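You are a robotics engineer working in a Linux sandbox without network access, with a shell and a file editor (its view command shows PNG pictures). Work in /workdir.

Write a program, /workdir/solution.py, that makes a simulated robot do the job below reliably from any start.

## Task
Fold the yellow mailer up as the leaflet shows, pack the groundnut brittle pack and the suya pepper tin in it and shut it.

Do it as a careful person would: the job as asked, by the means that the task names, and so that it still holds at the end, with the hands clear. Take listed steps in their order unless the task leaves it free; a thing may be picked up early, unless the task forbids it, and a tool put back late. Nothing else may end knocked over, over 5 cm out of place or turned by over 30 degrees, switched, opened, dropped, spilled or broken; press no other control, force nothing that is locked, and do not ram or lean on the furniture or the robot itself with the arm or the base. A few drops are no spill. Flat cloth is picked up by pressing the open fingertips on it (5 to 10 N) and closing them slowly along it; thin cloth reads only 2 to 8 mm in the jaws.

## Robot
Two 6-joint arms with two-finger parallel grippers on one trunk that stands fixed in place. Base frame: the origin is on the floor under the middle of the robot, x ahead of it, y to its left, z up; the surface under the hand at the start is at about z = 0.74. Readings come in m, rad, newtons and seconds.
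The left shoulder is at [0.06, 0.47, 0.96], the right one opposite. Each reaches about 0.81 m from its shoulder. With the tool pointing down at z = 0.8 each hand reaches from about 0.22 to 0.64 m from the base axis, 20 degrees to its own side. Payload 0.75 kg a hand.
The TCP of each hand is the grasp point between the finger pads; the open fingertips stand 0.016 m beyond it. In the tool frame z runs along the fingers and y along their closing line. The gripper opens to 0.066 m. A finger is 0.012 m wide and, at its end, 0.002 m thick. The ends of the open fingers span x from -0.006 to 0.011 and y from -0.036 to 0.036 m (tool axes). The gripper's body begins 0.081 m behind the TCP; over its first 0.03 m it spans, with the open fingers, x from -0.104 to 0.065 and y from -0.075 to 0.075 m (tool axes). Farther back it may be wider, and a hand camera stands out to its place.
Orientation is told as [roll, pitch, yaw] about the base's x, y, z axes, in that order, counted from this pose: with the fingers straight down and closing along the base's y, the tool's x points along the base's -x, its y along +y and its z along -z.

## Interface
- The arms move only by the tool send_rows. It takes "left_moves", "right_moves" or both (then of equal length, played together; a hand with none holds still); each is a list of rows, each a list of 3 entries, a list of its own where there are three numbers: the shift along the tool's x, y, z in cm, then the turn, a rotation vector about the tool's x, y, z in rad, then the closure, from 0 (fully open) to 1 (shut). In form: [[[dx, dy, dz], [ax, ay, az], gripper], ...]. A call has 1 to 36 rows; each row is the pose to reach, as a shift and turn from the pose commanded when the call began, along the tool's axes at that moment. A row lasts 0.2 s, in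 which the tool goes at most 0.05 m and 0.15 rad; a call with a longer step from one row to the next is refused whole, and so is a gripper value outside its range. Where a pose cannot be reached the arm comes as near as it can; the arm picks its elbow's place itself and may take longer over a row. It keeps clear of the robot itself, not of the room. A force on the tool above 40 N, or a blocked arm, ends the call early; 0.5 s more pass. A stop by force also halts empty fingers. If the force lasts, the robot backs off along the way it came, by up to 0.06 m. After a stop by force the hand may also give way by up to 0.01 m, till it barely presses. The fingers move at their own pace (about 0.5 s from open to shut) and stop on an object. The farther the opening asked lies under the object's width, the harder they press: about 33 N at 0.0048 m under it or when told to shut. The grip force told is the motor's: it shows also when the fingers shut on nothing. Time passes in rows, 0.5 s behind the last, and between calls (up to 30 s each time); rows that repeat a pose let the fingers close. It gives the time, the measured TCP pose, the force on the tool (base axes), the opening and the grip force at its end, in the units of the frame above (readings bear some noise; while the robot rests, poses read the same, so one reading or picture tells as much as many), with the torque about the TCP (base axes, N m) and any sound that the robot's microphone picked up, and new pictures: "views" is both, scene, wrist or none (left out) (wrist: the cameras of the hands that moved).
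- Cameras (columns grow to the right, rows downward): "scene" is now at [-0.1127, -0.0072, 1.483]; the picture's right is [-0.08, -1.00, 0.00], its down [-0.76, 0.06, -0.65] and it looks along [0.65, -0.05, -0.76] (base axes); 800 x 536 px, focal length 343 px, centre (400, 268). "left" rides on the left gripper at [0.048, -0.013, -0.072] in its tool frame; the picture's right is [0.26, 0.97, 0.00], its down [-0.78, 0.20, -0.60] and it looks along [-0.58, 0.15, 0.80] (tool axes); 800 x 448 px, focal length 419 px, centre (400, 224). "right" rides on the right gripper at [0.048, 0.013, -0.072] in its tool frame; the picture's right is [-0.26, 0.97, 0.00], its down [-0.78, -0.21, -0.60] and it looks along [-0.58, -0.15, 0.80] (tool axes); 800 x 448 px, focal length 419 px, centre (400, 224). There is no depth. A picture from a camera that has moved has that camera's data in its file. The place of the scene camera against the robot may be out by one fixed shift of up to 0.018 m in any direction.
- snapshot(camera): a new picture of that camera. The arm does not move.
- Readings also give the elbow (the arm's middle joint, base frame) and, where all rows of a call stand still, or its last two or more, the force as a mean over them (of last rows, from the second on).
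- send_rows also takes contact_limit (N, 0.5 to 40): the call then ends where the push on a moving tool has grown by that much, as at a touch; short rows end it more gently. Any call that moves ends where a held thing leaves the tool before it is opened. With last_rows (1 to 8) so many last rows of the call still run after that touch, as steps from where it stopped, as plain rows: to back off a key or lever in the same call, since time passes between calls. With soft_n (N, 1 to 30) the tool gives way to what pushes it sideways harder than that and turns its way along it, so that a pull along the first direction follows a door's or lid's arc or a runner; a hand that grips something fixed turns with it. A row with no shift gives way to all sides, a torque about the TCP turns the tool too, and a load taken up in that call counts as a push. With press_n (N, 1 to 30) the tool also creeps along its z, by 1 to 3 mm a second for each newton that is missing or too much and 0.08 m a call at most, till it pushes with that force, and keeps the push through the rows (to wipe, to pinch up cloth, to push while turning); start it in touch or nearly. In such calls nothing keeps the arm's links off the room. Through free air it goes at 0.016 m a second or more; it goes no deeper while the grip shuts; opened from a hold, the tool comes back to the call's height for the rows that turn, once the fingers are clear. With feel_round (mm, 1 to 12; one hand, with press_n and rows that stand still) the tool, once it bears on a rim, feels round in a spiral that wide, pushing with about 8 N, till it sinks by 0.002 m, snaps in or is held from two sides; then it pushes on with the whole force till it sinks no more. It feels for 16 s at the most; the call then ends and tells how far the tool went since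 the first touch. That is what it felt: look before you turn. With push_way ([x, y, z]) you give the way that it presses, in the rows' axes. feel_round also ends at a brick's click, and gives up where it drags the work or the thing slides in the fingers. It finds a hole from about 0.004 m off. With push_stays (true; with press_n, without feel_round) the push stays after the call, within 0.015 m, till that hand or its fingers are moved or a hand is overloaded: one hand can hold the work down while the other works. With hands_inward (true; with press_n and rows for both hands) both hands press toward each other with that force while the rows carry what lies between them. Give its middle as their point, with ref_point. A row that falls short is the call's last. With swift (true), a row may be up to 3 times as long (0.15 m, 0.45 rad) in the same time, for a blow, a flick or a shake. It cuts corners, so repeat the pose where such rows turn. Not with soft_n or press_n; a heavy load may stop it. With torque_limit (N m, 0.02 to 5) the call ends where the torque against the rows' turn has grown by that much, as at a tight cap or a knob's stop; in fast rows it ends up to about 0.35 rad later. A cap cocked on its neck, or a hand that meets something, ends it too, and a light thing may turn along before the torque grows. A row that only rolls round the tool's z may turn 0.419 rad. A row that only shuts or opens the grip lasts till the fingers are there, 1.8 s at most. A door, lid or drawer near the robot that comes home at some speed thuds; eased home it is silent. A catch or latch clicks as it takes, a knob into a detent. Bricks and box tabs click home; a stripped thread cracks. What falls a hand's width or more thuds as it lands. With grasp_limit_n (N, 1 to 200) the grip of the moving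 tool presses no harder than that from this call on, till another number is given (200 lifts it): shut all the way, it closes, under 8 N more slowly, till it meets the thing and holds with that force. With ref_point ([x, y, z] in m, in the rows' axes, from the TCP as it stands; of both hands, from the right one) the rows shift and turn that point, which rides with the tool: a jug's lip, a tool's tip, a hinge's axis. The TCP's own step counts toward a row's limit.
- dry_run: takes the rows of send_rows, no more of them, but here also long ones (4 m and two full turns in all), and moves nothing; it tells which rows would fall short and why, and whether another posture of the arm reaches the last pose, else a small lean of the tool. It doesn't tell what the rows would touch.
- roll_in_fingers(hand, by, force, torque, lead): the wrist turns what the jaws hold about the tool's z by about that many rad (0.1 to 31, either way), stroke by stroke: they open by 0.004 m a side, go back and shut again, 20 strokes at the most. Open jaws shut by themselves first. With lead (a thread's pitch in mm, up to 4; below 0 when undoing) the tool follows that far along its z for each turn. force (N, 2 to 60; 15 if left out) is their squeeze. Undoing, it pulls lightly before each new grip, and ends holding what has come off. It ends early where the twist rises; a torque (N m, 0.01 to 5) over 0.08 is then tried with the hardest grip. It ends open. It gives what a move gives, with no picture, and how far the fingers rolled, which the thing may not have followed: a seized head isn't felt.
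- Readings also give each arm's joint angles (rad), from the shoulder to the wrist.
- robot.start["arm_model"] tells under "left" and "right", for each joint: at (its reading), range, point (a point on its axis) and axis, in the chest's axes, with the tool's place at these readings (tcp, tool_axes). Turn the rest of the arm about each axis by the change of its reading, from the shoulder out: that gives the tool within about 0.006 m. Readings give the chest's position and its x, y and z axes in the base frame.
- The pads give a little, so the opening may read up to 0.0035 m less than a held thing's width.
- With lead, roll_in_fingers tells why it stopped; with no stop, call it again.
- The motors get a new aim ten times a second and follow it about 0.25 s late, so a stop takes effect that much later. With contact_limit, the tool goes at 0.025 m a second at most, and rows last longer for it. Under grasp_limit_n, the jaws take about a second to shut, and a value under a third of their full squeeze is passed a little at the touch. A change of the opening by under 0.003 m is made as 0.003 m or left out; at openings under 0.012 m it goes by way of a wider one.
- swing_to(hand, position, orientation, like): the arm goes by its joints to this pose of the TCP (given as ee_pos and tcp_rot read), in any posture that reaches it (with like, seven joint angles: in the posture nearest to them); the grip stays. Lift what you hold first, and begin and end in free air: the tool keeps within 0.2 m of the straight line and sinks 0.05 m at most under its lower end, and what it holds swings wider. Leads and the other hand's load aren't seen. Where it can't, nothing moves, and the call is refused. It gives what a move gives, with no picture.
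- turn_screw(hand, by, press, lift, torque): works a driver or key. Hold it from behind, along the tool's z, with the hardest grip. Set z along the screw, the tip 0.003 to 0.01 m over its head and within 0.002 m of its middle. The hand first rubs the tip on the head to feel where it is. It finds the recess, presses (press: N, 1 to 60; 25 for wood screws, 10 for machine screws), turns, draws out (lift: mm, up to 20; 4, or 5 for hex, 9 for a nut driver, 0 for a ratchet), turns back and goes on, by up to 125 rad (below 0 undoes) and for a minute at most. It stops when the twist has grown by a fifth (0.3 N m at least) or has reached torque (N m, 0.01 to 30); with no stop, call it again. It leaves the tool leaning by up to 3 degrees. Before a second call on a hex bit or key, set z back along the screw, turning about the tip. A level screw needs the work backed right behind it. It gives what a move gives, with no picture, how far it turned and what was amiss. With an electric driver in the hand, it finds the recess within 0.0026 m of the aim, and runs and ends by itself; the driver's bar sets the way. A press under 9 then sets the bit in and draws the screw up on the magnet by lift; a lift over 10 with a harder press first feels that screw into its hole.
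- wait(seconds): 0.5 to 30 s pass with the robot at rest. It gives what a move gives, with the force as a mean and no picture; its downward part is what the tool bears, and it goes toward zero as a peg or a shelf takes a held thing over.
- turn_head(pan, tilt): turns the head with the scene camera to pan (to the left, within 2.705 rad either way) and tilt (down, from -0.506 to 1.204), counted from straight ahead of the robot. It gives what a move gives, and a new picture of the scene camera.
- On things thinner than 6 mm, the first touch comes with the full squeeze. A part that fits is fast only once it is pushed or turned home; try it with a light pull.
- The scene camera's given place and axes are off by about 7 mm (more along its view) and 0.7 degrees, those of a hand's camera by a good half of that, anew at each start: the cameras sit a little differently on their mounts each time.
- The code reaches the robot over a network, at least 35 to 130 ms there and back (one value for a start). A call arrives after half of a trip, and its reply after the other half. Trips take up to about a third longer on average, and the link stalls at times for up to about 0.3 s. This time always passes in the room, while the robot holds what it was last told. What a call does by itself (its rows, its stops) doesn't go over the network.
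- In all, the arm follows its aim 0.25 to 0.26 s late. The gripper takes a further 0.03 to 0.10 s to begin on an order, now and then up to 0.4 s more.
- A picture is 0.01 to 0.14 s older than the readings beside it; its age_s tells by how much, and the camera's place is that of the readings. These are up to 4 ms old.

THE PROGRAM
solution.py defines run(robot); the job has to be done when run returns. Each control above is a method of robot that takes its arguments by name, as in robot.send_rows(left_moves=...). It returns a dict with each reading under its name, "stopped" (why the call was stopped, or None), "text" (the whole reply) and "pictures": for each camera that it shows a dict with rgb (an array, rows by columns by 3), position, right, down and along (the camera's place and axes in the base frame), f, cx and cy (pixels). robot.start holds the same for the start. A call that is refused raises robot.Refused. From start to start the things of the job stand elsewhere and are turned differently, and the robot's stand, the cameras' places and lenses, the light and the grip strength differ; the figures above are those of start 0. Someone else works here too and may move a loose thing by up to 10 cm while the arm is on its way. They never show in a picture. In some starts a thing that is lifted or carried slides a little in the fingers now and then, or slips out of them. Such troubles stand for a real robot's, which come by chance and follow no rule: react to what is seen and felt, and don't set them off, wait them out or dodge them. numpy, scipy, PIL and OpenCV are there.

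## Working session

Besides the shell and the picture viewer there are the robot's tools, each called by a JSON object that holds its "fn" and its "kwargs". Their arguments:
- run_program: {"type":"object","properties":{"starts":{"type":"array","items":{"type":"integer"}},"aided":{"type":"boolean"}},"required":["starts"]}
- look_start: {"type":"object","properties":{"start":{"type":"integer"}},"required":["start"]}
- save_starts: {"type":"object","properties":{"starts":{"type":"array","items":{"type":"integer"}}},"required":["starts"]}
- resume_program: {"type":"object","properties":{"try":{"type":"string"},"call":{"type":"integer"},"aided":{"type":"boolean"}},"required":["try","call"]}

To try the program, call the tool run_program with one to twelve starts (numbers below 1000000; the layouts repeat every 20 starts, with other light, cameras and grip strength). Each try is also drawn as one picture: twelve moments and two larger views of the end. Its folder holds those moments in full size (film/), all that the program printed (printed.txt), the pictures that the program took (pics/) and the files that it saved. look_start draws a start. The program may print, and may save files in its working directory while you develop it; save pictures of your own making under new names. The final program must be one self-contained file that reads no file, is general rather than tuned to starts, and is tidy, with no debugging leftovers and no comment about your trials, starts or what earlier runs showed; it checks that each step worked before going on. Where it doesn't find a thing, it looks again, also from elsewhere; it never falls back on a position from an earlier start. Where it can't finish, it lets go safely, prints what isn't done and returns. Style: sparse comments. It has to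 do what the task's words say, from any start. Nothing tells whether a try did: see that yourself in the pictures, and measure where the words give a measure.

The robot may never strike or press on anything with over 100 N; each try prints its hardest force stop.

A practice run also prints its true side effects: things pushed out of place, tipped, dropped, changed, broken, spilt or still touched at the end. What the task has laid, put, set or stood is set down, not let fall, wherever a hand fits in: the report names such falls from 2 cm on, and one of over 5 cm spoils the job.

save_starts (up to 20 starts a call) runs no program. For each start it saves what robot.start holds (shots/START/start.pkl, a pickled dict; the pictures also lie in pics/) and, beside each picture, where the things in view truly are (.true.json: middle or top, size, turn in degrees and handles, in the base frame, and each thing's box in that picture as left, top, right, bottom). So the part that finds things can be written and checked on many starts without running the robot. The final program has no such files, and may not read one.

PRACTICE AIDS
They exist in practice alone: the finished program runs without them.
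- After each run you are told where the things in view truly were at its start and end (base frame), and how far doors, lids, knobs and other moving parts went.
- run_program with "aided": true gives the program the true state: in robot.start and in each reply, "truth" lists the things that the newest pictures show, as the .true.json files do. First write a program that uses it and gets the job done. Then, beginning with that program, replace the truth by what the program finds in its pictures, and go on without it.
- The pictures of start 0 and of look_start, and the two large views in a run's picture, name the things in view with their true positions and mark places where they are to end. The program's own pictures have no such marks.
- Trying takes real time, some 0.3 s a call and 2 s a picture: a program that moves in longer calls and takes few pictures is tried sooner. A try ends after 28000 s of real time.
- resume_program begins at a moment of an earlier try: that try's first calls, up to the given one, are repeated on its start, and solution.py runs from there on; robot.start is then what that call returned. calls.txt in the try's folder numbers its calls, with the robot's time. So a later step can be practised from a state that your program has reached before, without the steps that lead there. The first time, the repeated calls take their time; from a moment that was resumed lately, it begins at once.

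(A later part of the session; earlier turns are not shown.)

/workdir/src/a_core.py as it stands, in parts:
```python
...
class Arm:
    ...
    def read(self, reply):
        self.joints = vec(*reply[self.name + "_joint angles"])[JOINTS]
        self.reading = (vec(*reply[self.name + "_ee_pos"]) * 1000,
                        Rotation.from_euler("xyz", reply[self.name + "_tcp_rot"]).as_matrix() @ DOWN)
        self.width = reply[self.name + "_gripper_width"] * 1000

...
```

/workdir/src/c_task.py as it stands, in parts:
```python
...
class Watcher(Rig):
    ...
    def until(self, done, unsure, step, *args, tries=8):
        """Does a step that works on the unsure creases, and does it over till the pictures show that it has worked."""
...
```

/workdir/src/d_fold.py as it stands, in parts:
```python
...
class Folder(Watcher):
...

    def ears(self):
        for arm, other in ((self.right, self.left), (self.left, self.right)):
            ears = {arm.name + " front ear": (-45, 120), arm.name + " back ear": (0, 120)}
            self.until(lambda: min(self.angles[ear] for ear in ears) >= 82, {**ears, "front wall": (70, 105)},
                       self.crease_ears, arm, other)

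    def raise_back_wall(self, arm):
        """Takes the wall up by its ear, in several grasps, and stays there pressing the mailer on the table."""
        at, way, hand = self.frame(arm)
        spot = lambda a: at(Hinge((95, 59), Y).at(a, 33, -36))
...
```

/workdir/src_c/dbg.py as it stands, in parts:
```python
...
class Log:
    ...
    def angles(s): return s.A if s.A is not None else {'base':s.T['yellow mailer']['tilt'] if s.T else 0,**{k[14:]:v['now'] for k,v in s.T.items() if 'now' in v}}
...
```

```bash
cd /workdir && python3 - <<'EOF'
p='src/d_fold.py'; s=open(p).read()
old='''    def ears(self):
        for arm, other in ((self.right, self.left), (self.left, self.right)):
            ears = {arm.name + " front ear": (-45, 120), arm.name + " back ear": (0, 120)}
            self.until(lambda: min(self.angles[ear] for ear in ears) >= 82, {**ears, "front wall": (70, 105)},
                       self.crease_ears, arm, other)
'''
new='''    def ears(self):
        """From the head a folded ear is seen edge-on against the card, so the hands' cameras look too."""
        self.cameras = "both"
        for arm, other in ((self.right, self.left), (self.left, self.right)):
            ears = {arm.name + " front ear": (-45, 120), arm.name + " back ear": (0, 120)}
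            self.until(lambda: min(self.angles[ear] for ear in ears) >= 82, {**ears, "front wall": (70, 105)},
                       self.crease_ears, arm, other)
        self.cameras = "scene"
'''
assert old in s; open(p,'w').write(s.replace(old,new))
EOF
SNAP=0 python3 mk.py 0 4; cat lgs; sed -n 1,140p src/dbg.py | cut -c1-220
```

```text
2050 lines
#!/bin/bash
./lg $1 ${2:-200} | grep -v "^[0-9]* carry:14\|^[0-9]* carry:21\|^  look[23] r0 q[^ ]* o[^ ]* ([^)]*) d([^)]*) $"
import pickle, base64, os
SHORT={'base':'base','front wall':'F','back wall':'B','lid':'lid','tuck flap':'tuck','left front ear':'lfe','right front ear':'rfe','left back ear':'lbe','right back ear':'rbe','left outer wall':'lo','left wall top':'lt'
class Log:
    def __init__(s): s.seen={}; s.f=None; s.place=None; s.n=0; s.tag=''; s.T={}; s.last=''; s.warn=set(); s.A=None; s.H={}; s.gap={}; s.lim=8
    def __call__(s,*a):
        if s.f is None: s.f=open('log.txt','w')
        print(*a,file=s.f); s.f.flush()
    def truth(s,r):
        for t in r.get('truth',[]) or []: s.T[t['name']]=t
        T=s.T; o=''
        if 'yellow mailer' in T:
            m=T['yellow mailer']; o+='M(%d %d %d)y%d t%d '%(*[round(v*1000) for v in m['centre']],m['yaw'],m['tilt'])
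        for k,v in SHORT.items():
            if 'yellow mailer '+k in T:
                a=round(T['yellow mailer '+k]['now'])
                if abs(a-s.seen.get(v,0))>=1: o+='%s=%d '%(v,a); s.seen[v]=a
        h=o.split('t',1)[0]
        if h==s.last: o=o.split(' ',4)[-1]
        s.last=h; return '# '+o if o else ''
    def angles(s): return s.A if s.A is not None else {'base':s.T['yellow mailer']['tilt'] if s.T else 0,**{k[14:]:v['now'] for k,v in s.T.items() if 'now' in v}}
    def clear(s,arm,p,R,grip):
        H={k:s.place.local(v@R.T+p) for k,v in hand_points(arm.side,grip).items()}; s.H[arm.name]=H
        for k,v in gaps(H,s.angles()).items(): s.gap[arm.name[0]+':'+k]=min(v,s.gap.get(arm.name[0]+':'+k,99))
        if len(s.H)==2:
            from scipy.spatial import cKDTree
            a,b=[np.vstack(list(h.values()))[::3] for h in s.H.values()]; s.gap['hands']=min(s.gap.get('hands',99),cKDTree(a).query(b,distance_upper_bound=60)[0].min()-15)
    def reach(s,arm,q,p,R,grip=1.):
        s.grip=grip
        e=np.linalg.norm(arm.chain(q)[0]-p)
        if e>1 or (q<arm.limits[:,0]+.03).any() or (q>arm.limits[:,1]-.05).any() or q[2]<0.3: s.warn.add('REACH %s %.0f %s'%(arm.name,e,np.round(q,1)))
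        P=GB@R.T+p
        d=np.hypot(np.maximum(P[:,0]-172,0),np.maximum(P[:,2]-833,0)).min()
        if d<float(os.environ.get("DK",14)): s.warn.add('DECK %s %.0f'%(arm.name,d))
        if s.place is not None and CLEAR: s.clear(arm,p,R,s.grip)
        if P[:,2].min()<746: s.warn.add('TABLE %s %.0f'%(arm.name,P[:,2].min()-740))
    def note(s,rig,arms):
        s.reply=r=rig.reply; f=lambda v:' '.join('%.0f'%x for x in v)
        fr=sys._getframe(2)
        while fr.f_code.co_name in('go','go2','both','move','play','play2'): fr=fr.f_back
        t='%d %s:%d '%(getattr(rig.robot,'n',0),fr.f_code.co_name,fr.f_lineno-fr.f_code.co_firstlineno)
        s.place=rig.box; B=s.place.R if s.place else np.eye(3); c=s.place.origin if s.place else 0
        for a in arms:
            if fr.f_code.co_name in('rest','survey'): continue
            p=a.pose()[0]; t+='|%s p(%s) e(%s) F(%s) w%.0f '%(a.name[0].upper(),f((p-c)@B),f((p-a.aim[0])@B),f(vec(*r[a.name+'_wrist_force'])@B),a.width)
        if r.get('stopped'): t+='STOP '+str(r['stopped'])[:200]
        ex=[l for l in r['text'].split('\n') if not l.startswith(('left_','right_','clock','chest','head','left joints','right joints','stop'))]
        t+=' '.join('%s=%.0f'%(k,v) for k,v in s.gap.items() if v<(2 if 'fing' in k else s.lim)); s.gap={}
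        if s.warn: t+=' '+' '.join({w[:4]:w for w in sorted(s.warn,reverse=True)}.values()); s.warn=set()
        s(t,' '.join(ex)[:200],s.truth(r))
    def snap(s,job):
        if SNAP: s('snap',s.truth(job.robot.snapshot(camera='scene')))
    def surveyed(s,job):
        s.err=job.box.values-s.true_place().values if s.T else 0*Z
        s('surveyed',job.box.values,'err',s.err,'head',job.head*[1,1,1,57,57,57],[np.degrees(a.offset) for a in job.arms])
    def looked(s,job,found,views,unsure):
        t='  look%d %s'%(len(views),s.fit); s.fit=''
        if s.T: a=s.angles(); pickle.dump((job.box.values,job.angles,unsure,[(v.R,v.t,v.zoom,v.f,v.centre,cv2.imencode('.png',v.rgb)[1]) for v in views],s.true_place().values+s.err,a),open('look_%03d.pkl'%job.robot.n,'wb
        if not found: return s(t+'NOTHING')
        P,A=found; t+='(%.0f %.0f %.0f) '%tuple(P.values)
        if s.T:
            d=P.values-s.true_place().values-s.err; t+='d(%.1f %.1f %.1f) '%(*(np.r_[d[:2],0]@P.R)[:2],(d[2]+180)%360-180)
        s(t+' '.join('%s=%.0f'%(SHORT[k],A[k])+('/%.0f'%a[k] if s.T else '') for k in unsure))
    def found(s,good,share,place=None):
        t='  %s %s %s share %.2f '%(sys._getframe(1).f_code.co_name,good.name[-4:],(place or good.place).values.round(),share); m=s.T.get(good.name[4:])
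        if m:
            d=(place or good.place).values-[m['centre'][0]*1000,m['centre'][1]*1000,m['yaw']]-s.err; t+='d(%.1f %.1f %.0f) z%.0f tilt%d'%(d[0],d[1],0 if good.round else (d[2]+90)%180-90,m['centre'][2]*1000-749,m['tilt'])
        s(t)
    def prepare(s,robot):
        if BLOB: Rig.__init__=lambda job,robot: job.__dict__.update(robot=robot,reply=robot.start)
        return robot
    def begin(s,job):
        robot=job.robot; s.err=0*Z
        if BLOB:
            n,st,s.T,s.err=pickle.loads(base64.b64decode(BLOB)); job.__dict__.update(st); job.robot=Counted(robot,n); job.pictures={}; job.__dict__.setdefault('rolled',set()); job.__dict__.setdefault('curled',set()); job
        else: job.robot=Counted(robot); s.truth(robot.start)
        return job
    def mark(s,job,name):
        st={k:v for k,v in job.__dict__.items() if k not in('robot','reply','pictures')}
        if isinstance(job.robot,Counted): pickle.dump((job.robot.n,st,s.T,s.err),open('state_%s.pkl'%name,'wb')); s('== checkpoint',name,'call',job.robot.n,'t',job.reply['clock'],'clicks',job.clicks)
    def side(s,arm,tag):
        if s.T:
            a=s.angles(); o,t,i=[a[arm.name+k] for k in(' outer wall',' wall top',' inner wall')]
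            s('    tab',tag,'w%.1f g%.0f'%(arm.width,s.reply[arm.name+'_gripper_force']),o,t,i,'X %.2f z %.2f'%(98.2+65.1*cos(o)+6.8*cos(o+t)+63.9*cos(o+t+i),1.5+65.1*sin(o)+6.8*sin(o+t)+63.9*sin(o+t+i)-1.7))
    def skip(s,job,number):
        if EXP:
            if not number: experiment(job)
            return True
        if FIRST<number<=LAST+1: s.mark(job,number)
        return not FIRST<=number<=LAST
    def true_place(s):
        m=s.T['yellow mailer']; return Place(m['centre'][0]*1000,m['centre'][1]*1000,m['yaw'])
LOG=Log()
GB=np.array([(x,y,z) for xs,ys,zs in (((-24,24),(-75,75),(-81,-112)),((41,63),(-25,25),(-69,-91)),((-104,-60),(-25,25),(-105,-160))) for x in xs for y in ys for z in zs],float)
np.set_printoptions(precision=2,suppress=True,linewidth=200)


class Counted:
    def __init__(s,robot,n=0): s._r=robot; s.n=n; s.start=robot.start; s.Refused=robot.Refused
    def __getattr__(s,k):
        f=getattr(s._r,k)
        def g(**kw):
            r=f(**kw); s.n+=1
            if k in('snapshot','turn_head'):
                for t in r.get('truth',[]) or []: LOG.T[t['name']]=t
            return r
        return g
import sys,types
def _reg():
    m=types.ModuleType('sol'); sys.modules['sol']=m
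    for k,v in list(globals().items()):
        if isinstance(v,type) and k in ('Arm','Place','Good'): v.__module__='sol'; setattr(m,k,v)



def _box(x,y,z,st=9):
    g=[np.linspace(a,b,max(2,int(abs(b-a)/st)+1)) for a,b in (x,y,z)]
    P=np.stack(np.meshgrid(*g),-1).reshape(-1,3)
    return P[sum((P[:,i]==g[i][0])|(P[:,i]==g[i][-1]) for i in range(3))>0]
_HP={}
def hand_points(side,grip):
    k=(side,round(grip,1))
    if k not in _HP:
        F=[]
        for z in np.arange(6,-81,-6.):
            f=min(1,(16-z)/65); P=_box((-2-22*f,8+18*f),(6*f,2.2+26*f),(z,z),6)+[0,33*(1-k[1]),0]; F+=[P,P*[1,-1,1]]
        _HP[k]={'fing':np.vstack(F),'rail':_box((-24,24),(-75,75),(-112,-81)),'cam':_box((24,63),(-14*side-11,-14*side+11),(-91,-69)),
                'hous':np.r_[_box((-104,-60),(-25,25),(-160,-105)),_box((-60,-24),(-15,15),(-150,-115))],'wrist':_box((-28,28),(-30,30),(-215,-112),14)}
    return _HP[k]
_SD={}
def gaps(H,angles):
    if not _SD:
        for n,pn in PANELS.items():
            m=np.zeros((700,700),np.uint8); cv2.fillPoly(m,[np.int32(np.round(np.array(pn[3])+[350,250]))],1); _SD[n]=cv2.distanceTransform(1-m,cv2.DIST_L2,5)
    out={}
    for n,(R,t) in fold(angles).items():
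        for k,P in H.items():
            Q=(P-t)@R; ij=np.clip(np.int32(Q[:,:2]+[350.5,250.5]),0,699)
            d=np.hypot(_SD[n][ij[:,1],ij[:,0]],np.maximum(abs(Q[:,2]-1.5)-1.5,0)).min()
            if k!='fing' or d<2 and LOG.A is not None: out[k+'/'+SHORT.get(n,n)]=d
    return out
```

{"fn": "run_program", "kwargs": {"starts": [430,250,241,242,243,244,245,246], "aided": true}}

```text
start 430: the program ran to its end; ended at 351 s after 140 calls; force stops 0; side effects: none; picture: runs/107_start430/film.png
truly, at the start (base frame, m): yellow mailer middle [0.324, -0.113, 0.741], turned -106.0 degrees; groundnut brittle pack middle [0.439, -0.325, 0.749], turned 133.0 degrees; yellow mailer inside top [0.328, -0.114, 0.743], turned -106.0 degrees; suya pepper tin middle [0.427, 0.196, 0.749], turned -99.0 degrees; yellow mailer left inner wall middle [0.381, 0.081, 0.741], turned to 0.0 degrees (shut 90.0, open 0.0); yellow mailer left wall top middle [0.371, 0.047, 0.741], turned to 0.0 degrees (shut 90.0, open 0.0); yellow mailer left outer wall middle [0.361, 0.012, 0.741], turned to -0.0 degrees (shut 90.0, open 0.0); yellow mailer left front ear middle [0.271, 0.028, 0.741], turned to -0.0 degrees (shut 90.0, open 0.0); yellow mailer left back ear middle [0.445, -0.022, 0.741], turned to 0.0 degrees (shut 90.0, open 0.0); yellow mailer front wall middle [0.236, -0.088, 0.741], turned to 0.0 degrees (shut 90.0, open 0.0); yellow mailer right back ear middle [0.376, -0.255, 0.741], turned to 0.0 degrees (shut 90.0, open 0.0); yellow mailer right outer wall middle [0.287, -0.239, 0.741], turned to -0.0 degrees (shut 90.0, open 0.0); yellow mailer right wall top middle [0.277, -0.273, 0.741], turned to 0.0 degrees (shut 90.0, open 0.0);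 yellow mailer back wall middle [0.412, -0.139, 0.741], turned to -0.0 degrees (shut 90.0, open 0.0); yellow mailer left lid wing middle [0.53, -0.058, 0.741], turned to 0.0 degrees (shut 90.0, open 0.0); yellow mailer right inner wall middle [0.267, -0.307, 0.741], turned to 0.0 degrees (shut 90.0, open 0.0)
truly, at the end (base frame, m): yellow mailer middle [0.358, -0.005, 0.742], turned -91.0 degrees; groundnut brittle pack middle [0.392, -0.46, 0.749], turned 110.0 degrees; yellow mailer inside top [0.362, -0.005, 0.743], turned -91.0 degrees; suya pepper tin middle [0.398, 0.455, 0.749], turned -89.0 degrees; yellow mailer right inner wall middle [0.356, -0.207, 0.742], turned to -0.0 degrees (shut 90.0, open 0.0); yellow mailer left inner wall middle [0.361, 0.197, 0.742], turned to 0.1 degrees (shut 90.0, open 0.0); yellow mailer right wall top middle [0.356, -0.172, 0.742], turned to 0.1 degrees (shut 90.0, open 0.0); yellow mailer left wall top middle [0.36, 0.162, 0.742], turned to 0.5 degrees (shut 90.0, open 0.0); yellow mailer right outer wall middle [0.357, -0.136, 0.742], turned to 0.1 degrees (shut 90.0, open 0.0); yellow mailer left outer wall middle [0.36, 0.126, 0.742], turned to 0.1 degrees (shut 90.0, open 0.0); yellow mailer right front ear middle [0.323, -0.099, 0.774], turned to 91.5 degrees (shut 90.0, open 0.0); yellow mailer left front ear middle [0.325, 0.09, 0.774], turned to 91.4 degrees (shut 90.0, open 0.0); yellow mailer right back ear middle [0.447, -0.101, 0.768], turned to 88.6 degrees (shut 90.0, open 0.0); yellow mailer left back ear middle [0.449, 0.088, 0.768], turned to 91.2 degrees (shut 90.0, open 0.0); yellow mailer right lid wing middle [0.539, -0.118, 0.742], turned to 0.2 degrees (shut 90.0, open 0.0); yellow mailer left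 lid wing middle [0.542, 0.104, 0.742], turned to 0.2 degrees (shut 90.0, open 0.0)
truly, parts that move: yellow mailer left inner wall turns from 90 (shut) to 0 (open) degrees: 0 at the start, 0 to 0.1 on the way, 0.1 at the end; yellow mailer left wall top turns from 90 (shut) to 0 (open) degrees: 0 at the start, 0 to 0.7 on the way, 0.5 at the end; yellow mailer left outer wall turns from 90 (shut) to 0 (open) degrees: -0 at the start, -0 to 0.3 on the way, 0.1 at the end; yellow mailer left front ear turns from 90 (shut) to 0 (open) degrees: -0 at the start, -21.8 to 170.1 on the way, 91.4 at the end; yellow mailer left back ear turns from 90 (shut) to 0 (open) degrees: 0 at the start, 0 to 172 on the way, 91.2 at the end; yellow mailer front wall turns from 90 (shut) to 0 (open) degrees: 0 at the start, 0 to 145.7 on the way, 86.7 at the end; yellow mailer right back ear turns from 90 (shut) to 0 (open) degrees: 0 at the start, 0 to 168.9 on the way, 88.6 at the end; yellow mailer right outer wall turns from 90 (shut) to 0 (open) degrees: -0 at the start, -0 to 0.2 on the way, 0.1 at the end
The mailer is folded, packed and shut.

start 250: the program ran to its end; ended at 563 s after 215 calls; force stops 1, the hardest at 40 N; side effects: none; picture: runs/107_start250/film.png
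truly, at the start (base frame, m): yellow mailer middle [0.324, -0.113, 0.741], turned -106.0 degrees; groundnut brittle pack middle [0.439, -0.325, 0.749], turned 133.0 degrees; yellow mailer inside top [0.328, -0.114, 0.743], turned -106.0 degrees; suya pepper tin middle [0.427, 0.196, 0.749], turned -99.0 degrees; yellow mailer left front ear middle [0.271, 0.028, 0.741], turned to -0.0 degrees (shut 90.0, open 0.0); yellow mailer left outer wall middle [0.361, 0.012, 0.741], turned to -0.0 degrees (shut 90.0, open 0.0); yellow mailer left wall top middle [0.371, 0.047, 0.741], turned to 0.0 degrees (shut 90.0, open 0.0); yellow mailer left inner wall middle [0.381, 0.081, 0.741], turned to 0.0 degrees (shut 90.0, open 0.0); yellow mailer right back ear middle [0.376, -0.255, 0.741], turned to 0.0 degrees (shut 90.0, open 0.0); yellow mailer front wall middle [0.236, -0.088, 0.741], turned to 0.0 degrees (shut 90.0, open 0.0); yellow mailer right outer wall middle [0.287, -0.239, 0.741], turned to -0.0 degrees (shut 90.0, open 0.0); yellow mailer right lid wing middle [0.467, -0.271, 0.741], turned to 0.0 degrees (shut 90.0, open 0.0); yellow mailer right wall top middle [0.277, -0.273, 0.741], turned to 0.0 degrees (shut 90.0, open 0.0); yellow mailer back wall middle [0.412, -0.139, 0.741], turned to -0.0 degrees (shut 90.0, open 0.0); yellow mailer right inner wall middle [0.267, -0.307, 0.741], turned to 0.0 degrees (shut 90.0, open 0.0); yellow mailer left back ear middle [0.445, -0.022, 0.741], turned to 0.0 degrees (shut 90.0, open 0.0)
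truly, at the end (base frame, m): yellow mailer middle [0.366, -0.027, 0.742], turned -88.0 degrees; groundnut brittle pack middle [0.392, -0.462, 0.749], turned 110.0 degrees; yellow mailer inside top [0.37, -0.027, 0.743], turned -88.0 degrees; suya pepper tin middle [0.396, 0.453, 0.749], turned -89.0 degrees; yellow mailer right inner wall middle [0.372, -0.229, 0.742], turned to -0.0 degrees (shut 90.0, open 0.0); yellow mailer right wall top middle [0.371, -0.194, 0.742], turned to 0.5 degrees (shut 90.0, open 0.0); yellow mailer left inner wall middle [0.359, 0.175, 0.742], turned to 0.0 degrees (shut 90.0, open 0.0); yellow mailer right outer wall middle [0.37, -0.158, 0.742], turned to 0.1 degrees (shut 90.0, open 0.0); yellow mailer right front ear middle [0.334, -0.118, 0.774], turned to 101.0 degrees (shut 90.0, open 0.0); yellow mailer left wall top middle [0.36, 0.14, 0.742], turned to -0.1 degrees (shut 90.0, open 0.0); yellow mailer left outer wall middle [0.361, 0.104, 0.742], turned to 0.1 degrees (shut 90.0, open 0.0); yellow mailer right back ear middle [0.459, -0.119, 0.768], turned to 89.0 degrees (shut 90.0, open 0.0); yellow mailer left front ear middle [0.328, 0.066, 0.774], turned to 91.5 degrees (shut 90.0, open 0.0); yellow mailer left back ear middle [0.452, 0.072, 0.768], turned to 87.5 degrees (shut 90.0, open 0.0); yellow mailer front wall middle [0.305, -0.029, 0.774], turned to 87.6 degrees (shut 90.0, open 0.0); yellow mailer right lid wing middle [0.551, -0.132, 0.742], turned to 0.1 degrees (shut 90.0, open 0.0)
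truly, parts that move: yellow mailer left front ear turns from 90 (shut) to 0 (open) degrees: -0 at the start, -31.1 to 171.1 on the way, 91.5 at the end; yellow mailer left outer wall turns from 90 (shut) to 0 (open) degrees: -0 at the start, -0 to 0.7 on the way, 0.1 at the end; yellow mailer left wall top turns from 90 (shut) to 0 (open) degrees: 0 at the start, -0.1 to 0.2 on the way, -0.1 at the end; yellow mailer left inner wall turns from 90 (shut) to 0 (open) degrees: 0 at the start, 0 to 0.1 on the way, 0 at the end; yellow mailer right back ear turns from 90 (shut) to 0 (open) degrees: 0 at the start, 0 to 169.7 on the way, 89 at the end; yellow mailer front wall turns from 90 (shut) to 0 (open) degrees: 0 at the start, 0 to 149.1 on the way, 87.6 at the end; yellow mailer right outer wall turns from 90 (shut) to 0 (open) degrees: -0 at the start, -0 to 0.1 on the way, 0.1 at the end; yellow mailer right lid wing turns from 90 (shut) to 0 (open) degrees: 0 at the start, 0 to 0.1 on the way, 0.1 at the end
The mailer is folded, packed and shut.

start 241: the program ran to its end; ended at 391 s after 145 calls; force stops 0; side effects: none; picture: runs/107_start241/film.png
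truly, at the start (base frame, m): yellow mailer middle [0.319, 0.087, 0.741], turned -100.0 degrees; groundnut brittle pack middle [0.526, -0.193, 0.749], turned -97.0 degrees; yellow mailer inside top [0.323, 0.086, 0.743], turned -100.0 degrees; suya pepper tin middle [0.56, 0.285, 0.749], turned 7.0 degrees; yellow mailer right wall top middle [0.291, -0.078, 0.741], turned to 0.0 degrees (shut 90.0, open 0.0); yellow mailer right back ear middle [0.387, -0.048, 0.741], turned to 0.0 degrees (shut 90.0, open 0.0); yellow mailer right outer wall middle [0.297, -0.042, 0.741], turned to -0.0 degrees (shut 90.0, open 0.0); yellow mailer right inner wall middle [0.285, -0.113, 0.741], turned to 0.0 degrees (shut 90.0, open 0.0); yellow mailer left wall top middle [0.347, 0.251, 0.741], turned to 0.0 degrees (shut 90.0, open 0.0); yellow mailer left inner wall middle [0.353, 0.286, 0.741], turned to 0.0 degrees (shut 90.0, open 0.0); yellow mailer left outer wall middle [0.341, 0.216, 0.741], turned to -0.0 degrees (shut 90.0, open 0.0); yellow mailer right lid wing middle [0.48, -0.053, 0.741], turned to 0.0 degrees (shut 90.0, open 0.0); yellow mailer right front ear middle [0.21, -0.018, 0.741], turned to -0.0 degrees (shut 90.0, open 0.0); yellow mailer back wall middle [0.409, 0.071, 0.741], turned to -0.0 degrees (shut 90.0, open 0.0); yellow mailer left front ear middle [0.25, 0.221, 0.741], turned to -0.0 degrees (shut 90.0, open 0.0); yellow mailer left back ear middle [0.428, 0.191, 0.741], turned to 0.0 degrees (shut 90.0, open 0.0)
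truly, at the end (base frame, m): yellow mailer middle [0.363, -0.005, 0.742], turned -93.0 degrees; groundnut brittle pack middle [0.393, -0.458, 0.749], turned -97.0 degrees; yellow mailer inside top [0.367, -0.005, 0.743], turned -93.0 degrees; suya pepper tin middle [0.391, 0.454, 0.749], turned 37.0 degrees; yellow mailer right inner wall middle [0.354, -0.206, 0.742], turned to -0.0 degrees (shut 90.0, open 0.0); yellow mailer left inner wall middle [0.372, 0.197, 0.742], turned to 0.0 degrees (shut 90.0, open 0.0); yellow mailer right wall top middle [0.356, -0.171, 0.742], turned to 0.1 degrees (shut 90.0, open 0.0); yellow mailer left wall top middle [0.371, 0.162, 0.742], turned to 0.7 degrees (shut 90.0, open 0.0); yellow mailer right outer wall middle [0.357, -0.135, 0.742], turned to 0.0 degrees (shut 90.0, open 0.0); yellow mailer right front ear middle [0.325, -0.093, 0.774], turned to 100.0 degrees (shut 90.0, open 0.0); yellow mailer left outer wall middle [0.369, 0.126, 0.742], turned to -0.0 degrees (shut 90.0, open 0.0); yellow mailer left front ear middle [0.333, 0.091, 0.774], turned to 91.9 degrees (shut 90.0, open 0.0); yellow mailer right back ear middle [0.449, -0.103, 0.768], turned to 90.6 degrees (shut 90.0, open 0.0); yellow mailer left back ear middle [0.457, 0.086, 0.768], turned to 90.5 degrees (shut 90.0, open 0.0); yellow mailer right lid wing middle [0.54, -0.124, 0.742], turned to 0.3 degrees (shut 90.0, open 0.0); yellow mailer front wall middle [0.303, -0.002, 0.774], turned to 87.3 degrees (shut 90.0, open 0.0)
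truly, parts that move: yellow mailer right wall top turns from 90 (shut) to 0 (open) degrees: 0 at the start, 0 to 0.1 on the way, 0.1 at the end; yellow mailer right back ear turns from 90 (shut) to 0 (open) degrees: 0 at the start, 0 to 172 on the way, 90.6 at the end; yellow mailer right outer wall turns from 90 (shut) to 0 (open) degrees: -0 at the start, -0 to 0.1 on the way, 0 at the end; yellow mailer right inner wall turns from 90 (shut) to 0 (open) degrees: 0 at the start, 0 to 0 on the way, -0 at the end; yellow mailer left wall top turns from 90 (shut) to 0 (open) degrees: 0 at the start, 0 to 1 on the way, 0.7 at the end; yellow mailer left inner wall turns from 90 (shut) to 0 (open) degrees: 0 at the start, 0 to 0.1 on the way, 0 at the end; yellow mailer left outer wall turns from 90 (shut) to 0 (open) degrees: -0 at the start, -0 to 0.2 on the way, -0 at the end; yellow mailer right lid wing turns from 90 (shut) to 0 (open) degrees: 0 at the start, 0 to 0.3 on the way, 0.3 at the end
The mailer is folded, packed and shut.

start 242: the program ran to its end; ended at 321 s after 125 calls; force stops 0; side effects: none; picture: runs/107_start242/film.png
truly, at the start (base frame, m): yellow mailer middle [0.314, -0.02, 0.741], turned -76.0 degrees; groundnut brittle pack middle [0.414, -0.39, 0.749], turned -125.0 degrees; yellow mailer inside top [0.318, -0.019, 0.743], turned -76.0 degrees; suya pepper tin middle [0.368, 0.26, 0.749], turned 120.0 degrees; yellow mailer right wall top middle [0.355, -0.181, 0.741], turned to 0.0 degrees (shut 90.0, open 0.0); yellow mailer right inner wall middle [0.364, -0.216, 0.741], turned to 0.0 degrees (shut 90.0, open 0.0); yellow mailer right outer wall middle [0.347, -0.147, 0.741], turned to -0.0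 degrees (shut 90.0, open 0.0); yellow mailer right back ear middle [0.432, -0.115, 0.741], turned to 0.0 degrees (shut 90.0, open 0.0); yellow mailer right front ear middle [0.257, -0.159, 0.741], turned to -0.0 degrees (shut 90.0, open 0.0); yellow mailer left back ear middle [0.372, 0.12, 0.741], turned to 0.0 degrees (shut 90.0, open 0.0); yellow mailer left outer wall middle [0.282, 0.107, 0.741], turned to -0.0 degrees (shut 90.0, open 0.0); yellow mailer left wall top middle [0.273, 0.142, 0.741], turned to 0.0 degrees (shut 90.0, open 0.0); yellow mailer back wall middle [0.403, 0.003, 0.741], turned to -0.0 degrees (shut 90.0, open 0.0); yellow mailer left inner wall middle [0.265, 0.176, 0.741], turned to 0.0 degrees (shut 90.0, open 0.0); yellow mailer left lid wing middle [0.463, 0.133, 0.741], turned to 0.0 degrees (shut 90.0, open 0.0); yellow mailer right lid wing middle [0.518, -0.083, 0.741], turned to 0.0 degrees (shut 90.0, open 0.0)
truly, at the end (base frame, m): yellow mailer middle [0.361, -0.008, 0.741], turned -85.0 degrees; groundnut brittle pack middle [0.397, -0.459, 0.749], turned -124.0 degrees; yellow mailer inside top [0.365, -0.007, 0.743], turned -85.0 degrees; suya pepper tin middle [0.4, 0.454, 0.749], turned 133.0 degrees; yellow mailer right inner wall middle [0.377, -0.209, 0.742], turned to 0.0 degrees (shut 90.0, open 0.0); yellow mailer left inner wall middle [0.345, 0.194, 0.742], turned to -0.1 degrees (shut 90.0, open 0.0); yellow mailer right wall top middle [0.375, -0.174, 0.742], turned to 0.7 degrees (shut 90.0, open 0.0); yellow mailer left wall top middle [0.347, 0.159, 0.742], turned to 0.1 degrees (shut 90.0, open 0.0); yellow mailer right outer wall middle [0.372, -0.138, 0.742], turned to 0.1 degrees (shut 90.0, open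 0.0); yellow mailer right front ear middle [0.335, -0.104, 0.774], turned to 91.4 degrees (shut 90.0, open 0.0); yellow mailer left outer wall middle [0.35, 0.123, 0.742], turned to 0.0 degrees (shut 90.0, open 0.0); yellow mailer left front ear middle [0.319, 0.083, 0.774], turned to 92.3 degrees (shut 90.0, open 0.0); yellow mailer left back ear middle [0.443, 0.094, 0.768], turned to 90.7 degrees (shut 90.0, open 0.0); yellow mailer right back ear middle [0.459, -0.096, 0.768], turned to 87.5 degrees (shut 90.0, open 0.0); leaflet middle [0.663, 0.337, 0.873], turned -75.0 degrees; yellow mailer left lid wing middle [0.533, 0.118, 0.742], turned to 0.3 degrees (shut 90.0, open 0.0)
truly, parts that move: yellow mailer right wall top turns from 90 (shut) to 0 (open) degrees: 0 at the start, 0 to 1 on the way, 0.7 at the end; yellow mailer right inner wall turns from 90 (shut) to 0 (open) degrees: 0 at the start, 0 to 0.1 on the way, 0 at the end; yellow mailer right outer wall turns from 90 (shut) to 0 (open) degrees: -0 at the start, -0.2 to 0.3 on the way, 0.1 at the end; yellow mailer right back ear turns from 90 (shut) to 0 (open) degrees: 0 at the start, 0 to 167.3 on the way, 87.5 at the end; yellow mailer right front ear turns from 90 (shut) to 0 (open) degrees: -0 at the start, -21.7 to 170.2 on the way, 91.4 at the end; yellow mailer left back ear turns from 90 (shut) to 0 (open) degrees: 0 at the start, 0 to 172 on the way, 90.7 at the end; yellow mailer left outer wall turns from 90 (shut) to 0 (open) degrees: -0 at the start, -0 to 0.4 on the way, 0 at the end; yellow mailer left wall top turns from 90 (shut) to 0 (open) degrees: 0 at the start, 0 to 0.2 on the way, 0.1 at the end
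The mailer is folded, packed and shut.

start 243: the program ran to its end; ended at 573 s after 215 calls; force stops 0; side effects: none; picture: runs/107_start243/film.png
truly, at the start (base frame, m): yellow mailer middle [0.324, -0.097, 0.741], turned -61.0 degrees; groundnut brittle pack middle [0.546, -0.266, 0.749], turned 15.0 degrees; yellow mailer inside top [0.327, -0.096, 0.743], turned -61.0 degrees; suya pepper tin middle [0.509, 0.209, 0.749], turned -52.0 degrees; yellow mailer left back ear middle [0.344, 0.052, 0.741], turned to 0.0 degrees (shut 90.0, open 0.0); yellow mailer left lid wing middle [0.429, 0.088, 0.741], turned to 0.0 degrees (shut 90.0, open 0.0); yellow mailer left wall top middle [0.243, 0.049, 0.741], turned to 0.0 degrees (shut 90.0, open 0.0); yellow mailer left outer wall middle [0.26, 0.017, 0.741], turned to -0.0 degrees (shut 90.0, open 0.0); yellow mailer left inner wall middle [0.226, 0.079, 0.741], turned to 0.0 degrees (shut 90.0, open 0.0); yellow mailer back wall middle [0.404, -0.053, 0.741], turned to -0.0 degrees (shut 90.0, open 0.0); yellow mailer lid middle [0.482, -0.01, 0.741], turned to -0.0 degrees (shut 90.0, open 0.0); yellow mailer right wall top middle [0.404, -0.244, 0.741], turned to 0.0 degrees (shut 90.0, open 0.0); yellow mailer right inner wall middle [0.421, -0.274, 0.741], turned to 0.0 degrees (shut 90.0, open 0.0); yellow mailer right outer wall middle [0.387, -0.212, 0.741], turned to -0.0 degrees (shut 90.0, open 0.0); yellow mailer right front ear middle [0.303, -0.247, 0.741], turned to -0.0 degrees (shut 90.0, open 0.0); yellow mailer tuck flap middle [0.558, 0.032, 0.741], turned to -0.0 degrees (shut 90.0, open 0.0)
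truly, at the end (base frame, m): yellow mailer middle [0.349, 0.011, 0.742], turned -89.0 degrees; groundnut brittle pack middle [0.4, -0.446, 0.749], turned 15.0 degrees; yellow mailer inside top [0.353, 0.011, 0.743], turned -89.0 degrees; suya pepper tin middle [0.386, 0.462, 0.749], turned -42.0 degrees; yellow mailer left inner wall middle [0.344, 0.213, 0.742], turned to 0.0 degrees (shut 90.0, open 0.0); yellow mailer right inner wall middle [0.353, -0.191, 0.742], turned to 0.1 degrees (shut 90.0, open 0.0); yellow mailer left wall top middle [0.345, 0.178, 0.742], turned to -0.1 degrees (shut 90.0, open 0.0); yellow mailer right wall top middle [0.352, -0.156, 0.742], turned to -0.1 degrees (shut 90.0, open 0.0); yellow mailer left outer wall middle [0.346, 0.142, 0.742], turned to 0.0 degrees (shut 90.0, open 0.0); yellow mailer right outer wall middle [0.351, -0.12, 0.742], turned to 0.1 degrees (shut 90.0, open 0.0); yellow mailer left front ear middle [0.312, 0.1, 0.774], turned to 102.1 degrees (shut 90.0, open 0.0); yellow mailer right front ear middle [0.317, -0.083, 0.774], turned to 93.0 degrees (shut 90.0, open 0.0); yellow mailer left back ear middle [0.437, 0.109, 0.768], turned to 86.2 degrees (shut 90.0, open 0.0); yellow mailer right back ear middle [0.441, -0.084, 0.768], turned to 86.7 degrees (shut 90.0, open 0.0); yellow mailer left lid wing middle [0.528, 0.126, 0.742], turned to 0.2 degrees (shut 90.0, open 0.0); yellow mailer right lid wing middle [0.533, -0.096, 0.742], turned to 0.2 degrees (shut 90.0, open 0.0)
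truly, parts that move: yellow mailer left back ear turns from 90 (shut) to 0 (open) degrees: 0 at the start, 0 to 165.6 on the way, 86.2 at the end; yellow mailer left lid wing turns from 90 (shut) to 0 (open) degrees: 0 at the start, 0 to 0.2 on the way, 0.2 at the end; yellow mailer left wall top turns from 90 (shut) to 0 (open) degrees: 0 at the start, -0.1 to 0 on the way, -0.1 at the end; yellow mailer left outer wall turns from 90 (shut) to 0 (open) degrees: -0 at the start, -0 to 0.1 on the way, 0 at the end; yellow mailer left inner wall turns from 90 (shut) to 0 (open) degrees: 0 at the start, 0 to 0.1 on the way, 0 at the end; yellow mailer back wall turns from 90 (shut) to 0 (open) degrees: -0 at the start, -0.1 to -0 on the way, -0 at the end; yellow mailer lid turns from 90 (shut) to 0 (open) degrees: -0 at the start, -0 to -0 on the way, 0 at the end; yellow mailer right wall top turns from 90 (shut) to 0 (open) degrees: 0 at the start, -0.1 to 0.8 on the way, -0.1 at the end
Could not fold the ears in: it did not work in 8 tries. Not done: fold the ears in; raise the back wall and roll one side in; roll the other side in; pack the goods; fold the lid's wings and flap and shut it.

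start 244: the program ran to its end; ended at 293 s after 112 calls; force stops 0; side effects: none; picture: runs/107_start244/film.png
truly, at the start (base frame, m): yellow mailer middle [0.277, 0.084, 0.741], turned -101.0 degrees; groundnut brittle pack middle [0.599, -0.177, 0.749], turned 88.0 degrees; yellow mailer inside top [0.281, 0.083, 0.743], turned -101.0 degrees; suya pepper tin middle [0.473, 0.272, 0.749], turned -44.0 degrees; yellow mailer left back ear middle [0.389, 0.185, 0.741], turned to 0.0 degrees (shut 90.0, open 0.0); yellow mailer left outer wall middle [0.302, 0.212, 0.741], turned to -0.0 degrees (shut 90.0, open 0.0); yellow mailer left wall top middle [0.309, 0.248, 0.741], turned to 0.0 degrees (shut 90.0, open 0.0); yellow mailer left inner wall middle [0.316, 0.282, 0.741], turned to 0.0 degrees (shut 90.0, open 0.0); yellow mailer left lid wing middle [0.477, 0.157, 0.741], turned to 0.0 degrees (shut 90.0, open 0.0); yellow mailer left front ear middle [0.212, 0.22, 0.741], turned to -0.0 degrees (shut 90.0, open 0.0); yellow mailer back wall middle [0.366, 0.066, 0.741], turned to -0.0 degrees (shut 90.0, open 0.0); yellow mailer lid middle [0.455, 0.048, 0.741], turned to -0.0 degrees (shut 90.0, open 0.0); yellow mailer front wall middle [0.187, 0.102, 0.741], turned to 0.0 degrees (shut 90.0, open 0.0); yellow mailer tuck flap middle [0.539, 0.032, 0.741], turned to -0.0 degrees (shut 90.0, open 0.0); yellow mailer right back ear middle [0.341, -0.053, 0.741], turned to 0.0 degrees (shut 90.0, open 0.0); yellow mailer right outer wall middle [0.251, -0.045, 0.741], turned to -0.0 degrees (shut 90.0, open 0.0)
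truly, at the end (base frame, m): yellow mailer middle [0.353, 0.001, 0.742], turned -90.0 degrees; groundnut brittle pack middle [0.391, -0.46, 0.749], turned 88.0 degrees; yellow mailer inside top [0.357, 0.001, 0.743], turned -90.0 degrees; suya pepper tin middle [0.387, 0.457, 0.749], turned -34.0 degrees; yellow mailer right inner wall middle [0.352, -0.201, 0.742], turned to 0.1 degrees (shut 90.0, open 0.0); yellow mailer left inner wall middle [0.354, 0.203, 0.742], turned to 0.1 degrees (shut 90.0, open 0.0); yellow mailer left wall top middle [0.354, 0.168, 0.742], turned to -0.1 degrees (shut 90.0, open 0.0); yellow mailer right wall top middle [0.352, -0.166, 0.742], turned to -0.1 degrees (shut 90.0, open 0.0); yellow mailer left outer wall middle [0.354, 0.132, 0.742], turned to 0.0 degrees (shut 90.0, open 0.0); yellow mailer right outer wall middle [0.352, -0.13, 0.742], turned to 0.1 degrees (shut 90.0, open 0.0); yellow mailer left front ear middle [0.32, 0.095, 0.774], turned to 91.0 degrees (shut 90.0, open 0.0); yellow mailer right front ear middle [0.318, -0.093, 0.774], turned to 91.3 degrees (shut 90.0, open 0.0); yellow mailer right back ear middle [0.442, -0.096, 0.768], turned to 87.4 degrees (shut 90.0, open 0.0); yellow mailer left back ear middle [0.444, 0.097, 0.768], turned to 85.9 degrees (shut 90.0, open 0.0); yellow mailer right lid wing middle [0.534, -0.112, 0.742], turned to 0.1 degrees (shut 90.0, open 0.0); yellow mailer left lid wing middle [0.536, 0.111, 0.742], turned to 0.2 degrees (shut 90.0, open 0.0)
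truly, parts that move: yellow mailer left back ear turns from 90 (shut) to 0 (open) degrees: 0 at the start, 0 to 164 on the way, 85.9 at the end; yellow mailer left outer wall turns from 90 (shut) to 0 (open) degrees: -0 at the start, -0 to 0.1 on the way, 0 at the end; yellow mailer left wall top turns from 90 (shut) to 0 (open) degrees: 0 at the start, -0.1 to 0.3 on the way, -0.1 at the end; yellow mailer left inner wall turns from 90 (shut) to 0 (open) degrees: 0 at the start, 0 to 0.1 on the way, 0.1 at the end; yellow mailer left lid wing turns from 90 (shut) to 0 (open) degrees: 0 at the start, 0 to 0.3 on the way, 0.2 at the end; yellow mailer left front ear turns from 90 (shut) to 0 (open) degrees: -0 at the start, -31.3 to 169.5 on the way, 91 at the end; yellow mailer back wall turns from 90 (shut) to 0 (open) degrees: -0 at the start, -0.1 to -0 on the way, -0 at the end; yellow mailer lid turns from 90 (shut) to 0 (open) degrees: -0 at the start, -0 to 0.1 on the way, 0 at the end
The mailer is folded, packed and shut.

start 245: the program ran to its end; ended at 338 s after 133 calls; force stops 1, the hardest at 40 N; side effects: none; picture: runs/107_start245/film.png
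truly, at the start (base frame, m): yellow mailer middle [0.396, -0.092, 0.741], turned -130.0 degrees; groundnut brittle pack middle [0.464, -0.383, 0.749], turned 91.0 degrees; yellow mailer inside top [0.399, -0.095, 0.743], turned -130.0 degrees; suya pepper tin middle [0.417, 0.206, 0.749], turned 48.0 degrees; yellow mailer left front ear middle [0.405, 0.059, 0.741], turned to -0.0 degrees (shut 90.0, open 0.0); yellow mailer front wall middle [0.326, -0.034, 0.741], turned to 0.0 degrees (shut 90.0, open 0.0); yellow mailer left outer wall middle [0.48, 0.008, 0.741], turned to -0.0 degrees (shut 90.0, open 0.0); yellow mailer left wall top middle [0.503, 0.036, 0.741], turned to 0.0 degrees (shut 90.0, open 0.0); yellow mailer left inner wall middle [0.526, 0.063, 0.741], turned to 0.0 degrees (shut 90.0, open 0.0); yellow mailer right front ear middle [0.249, -0.127, 0.741], turned to -0.0 degrees (shut 90.0, open 0.0); yellow mailer left back ear middle [0.543, -0.057, 0.741], turned to 0.0 degrees (shut 90.0, open 0.0); yellow mailer right wall top middle [0.289, -0.22, 0.741], turned to 0.0 degrees (shut 90.0, open 0.0); yellow mailer right inner wall middle [0.266, -0.247, 0.741], turned to 0.0 degrees (shut 90.0, open 0.0); yellow mailer right back ear middle [0.387, -0.243, 0.741], turned to 0.0 degrees (shut 90.0, open 0.0); yellow mailer right outer wall middle [0.312, -0.193, 0.741], turned to -0.0 degrees (shut 90.0, open 0.0); yellow mailer back wall middle [0.466, -0.151, 0.741], turned to -0.0 degrees (shut 90.0, open 0.0)
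truly, at the end (base frame, m): yellow mailer middle [0.369, -0.005, 0.742], turned -87.0 degrees; groundnut brittle pack middle [0.402, -0.459, 0.749], turned 92.0 degrees; yellow mailer inside top [0.373, -0.005, 0.743], turned -87.0 degrees; suya pepper tin middle [0.404, 0.455, 0.749], turned 58.0 degrees; yellow mailer left inner wall middle [0.358, 0.196, 0.742], turned to 0.0 degrees (shut 90.0, open 0.0); yellow mailer right inner wall middle [0.38, -0.207, 0.742], turned to 0.1 degrees (shut 90.0, open 0.0); yellow mailer right wall top middle [0.378, -0.172, 0.742], turned to -0.1 degrees (shut 90.0, open 0.0); yellow mailer left wall top middle [0.36, 0.161, 0.742], turned to 0.8 degrees (shut 90.0, open 0.0); yellow mailer right outer wall middle [0.376, -0.136, 0.742], turned to 0.2 degrees (shut 90.0, open 0.0); yellow mailer left outer wall middle [0.362, 0.125, 0.742], turned to 0.0 degrees (shut 90.0, open 0.0); yellow mailer right front ear middle [0.34, -0.101, 0.774], turned to 91.1 degrees (shut 90.0, open 0.0); yellow mailer left front ear middle [0.33, 0.086, 0.774], turned to 93.0 degrees (shut 90.0, open 0.0); yellow mailer left back ear middle [0.454, 0.095, 0.768], turned to 87.6 degrees (shut 90.0, open 0.0); yellow mailer right back ear middle [0.464, -0.097, 0.768], turned to 85.7 degrees (shut 90.0, open 0.0); yellow mailer left lid wing middle [0.545, 0.115, 0.742], turned to 0.1 degrees (shut 90.0, open 0.0); yellow mailer front wall middle [0.308, -0.009, 0.774], turned to 87.4 degrees (shut 90.0, open 0.0)
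truly, parts that move: yellow mailer left front ear turns from 90 (shut) to 0 (open) degrees: -0 at the start, -25.7 to 170.3 on the way, 93 at the end; yellow mailer front wall turns from 90 (shut) to 0 (open) degrees: 0 at the start, 0 to 147.1 on the way, 87.4 at the end; yellow mailer left outer wall turns from 90 (shut) to 0 (open) degrees: -0 at the start, -0 to 0.1 on the way, 0 at the end; yellow mailer left wall top turns from 90 (shut) to 0 (open) degrees: 0 at the start, -0.1 to 1.1 on the way, 0.8 at the end; yellow mailer left inner wall turns from 90 (shut) to 0 (open) degrees: 0 at the start, 0 to 0.1 on the way, 0 at the end; yellow mailer right front ear turns from 90 (shut) to 0 (open) degrees: -0 at the start, -25.3 to 170.1 on the way, 91.1 at the end; yellow mailer left back ear turns from 90 (shut) to 0 (open) degrees: 0 at the start, 0 to 167.4 on the way, 87.6 at the end; yellow mailer right wall top turns from 90 (shut) to 0 (open) degrees: 0 at the start, -0.1 to 0.2 on the way, -0.1 at the end
The mailer is folded, packed and shut.

start 246: the program ran to its end; ended at 408 s after 151 calls; force stops 0; side effects: none; picture: runs/107_start246/film.png
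truly, at the start (base frame, m): yellow mailer middle [0.289, 0.003, 0.741], turned -95.0 degrees; groundnut brittle pack middle [0.474, -0.292, 0.749], turned 38.0 degrees; yellow mailer inside top [0.293, 0.003, 0.743], turned -95.0 degrees; suya pepper tin middle [0.467, 0.274, 0.749], turned 111.0 degrees; yellow mailer left outer wall middle [0.3, 0.134, 0.741], turned to -0.0 degrees (shut 90.0, open 0.0); yellow mailer left wall top middle [0.303, 0.17, 0.741], turned to 0.0 degrees (shut 90.0, open 0.0); yellow mailer left back ear middle [0.389, 0.117, 0.741], turned to 0.0 degrees (shut 90.0, open 0.0); yellow mailer left inner wall middle [0.306, 0.205, 0.741], turned to 0.0 degrees (shut 90.0, open 0.0); yellow mailer right back ear middle [0.369, -0.125, 0.741], turned to 0.0 degrees (shut 90.0, open 0.0); yellow mailer right outer wall middle [0.278, -0.127, 0.741], turned to -0.0 degrees (shut 90.0, open 0.0); yellow mailer right wall top middle [0.276, -0.163, 0.741], turned to 0.0 degrees (shut 90.0, open 0.0); yellow mailer left front ear middle [0.209, 0.132, 0.741], turned to -0.0 degrees (shut 90.0, open 0.0); yellow mailer right inner wall middle [0.273, -0.198, 0.741], turned to 0.0 degrees (shut 90.0, open 0.0); yellow mailer back wall middle [0.381, -0.004, 0.741], turned to -0.0 degrees (shut 90.0, open 0.0); yellow mailer left lid wing middle [0.48, 0.099, 0.741], turned to 0.0 degrees (shut 90.0, open 0.0); yellow mailer right lid wing middle [0.461, -0.122, 0.741], turned to 0.0 degrees (shut 90.0, open 0.0)
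truly, at the end (base frame, m): yellow mailer middle [0.357, -0.041, 0.742], turned -97.0 degrees; groundnut brittle pack middle [0.4, -0.455, 0.749], turned 38.0 degrees; yellow mailer inside top [0.361, -0.041, 0.743], turned -97.0 degrees; suya pepper tin middle [0.394, 0.456, 0.749], turned 121.0 degrees; yellow mailer right inner wall middle [0.333, -0.242, 0.742], turned to 0.0 degrees (shut 90.0, open 0.0); yellow mailer right wall top middle [0.337, -0.207, 0.742], turned to -0.1 degrees (shut 90.0, open 0.0); yellow mailer right outer wall middle [0.342, -0.171, 0.742], turned to 0.0 degrees (shut 90.0, open 0.0); yellow mailer right front ear middle [0.312, -0.126, 0.774], turned to 101.0 degrees (shut 90.0, open 0.0); yellow mailer left inner wall middle [0.381, 0.16, 0.742], turned to 0.1 degrees (shut 90.0, open 0.0); yellow mailer right back ear middle [0.435, -0.146, 0.768], turned to 88.7 degrees (shut 90.0, open 0.0); yellow mailer left wall top middle [0.376, 0.125, 0.742], turned to -0.1 degrees (shut 90.0, open 0.0); yellow mailer left outer wall middle [0.372, 0.089, 0.742], turned to 0.1 degrees (shut 90.0, open 0.0); yellow mailer right lid wing middle [0.525, -0.173, 0.742], turned to 0.2 degrees (shut 90.0, open 0.0); yellow mailer left front ear middle [0.334, 0.056, 0.774], turned to 91.9 degrees (shut 90.0, open 0.0); yellow mailer front wall middle [0.297, -0.034, 0.774], turned to 87.4 degrees (shut 90.0, open 0.0); yellow mailer left back ear middle [0.458, 0.044, 0.768], turned to 86.7 degrees (shut 90.0, open 0.0)
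truly, parts that move: yellow mailer left outer wall turns from 90 (shut) to 0 (open) degrees: -0 at the start, -0 to 0.4 on the way, 0.1 at the end; yellow mailer left wall top turns from 90 (shut) to 0 (open) degrees: 0 at the start, -0.1 to 0.7 on the way, -0.1 at the end; yellow mailer left back ear turns from 90 (shut) to 0 (open) degrees: 0 at the start, 0 to 166 on the way, 86.7 at the end; yellow mailer left inner wall turns from 90 (shut) to 0 (open) degrees: 0 at the start, 0 to 0.1 on the way, 0.1 at the end; yellow mailer right back ear turns from 90 (shut) to 0 (open) degrees: 0 at the start, 0 to 169.2 on the way, 88.7 at the end; yellow mailer right outer wall turns from 90 (shut) to 0 (open) degrees: -0 at the start, -0 to 0.2 on the way, 0 at the end; yellow mailer right wall top turns from 90 (shut) to 0 (open) degrees: 0 at the start, -0.1 to 0.2 on the way, -0.1 at the end; yellow mailer left front ear turns from 90 (shut) to 0 (open) degrees: -0 at the start, -29.3 to 171 on the way, 91.9 at the end
The mailer is folded, packed and shut.
```

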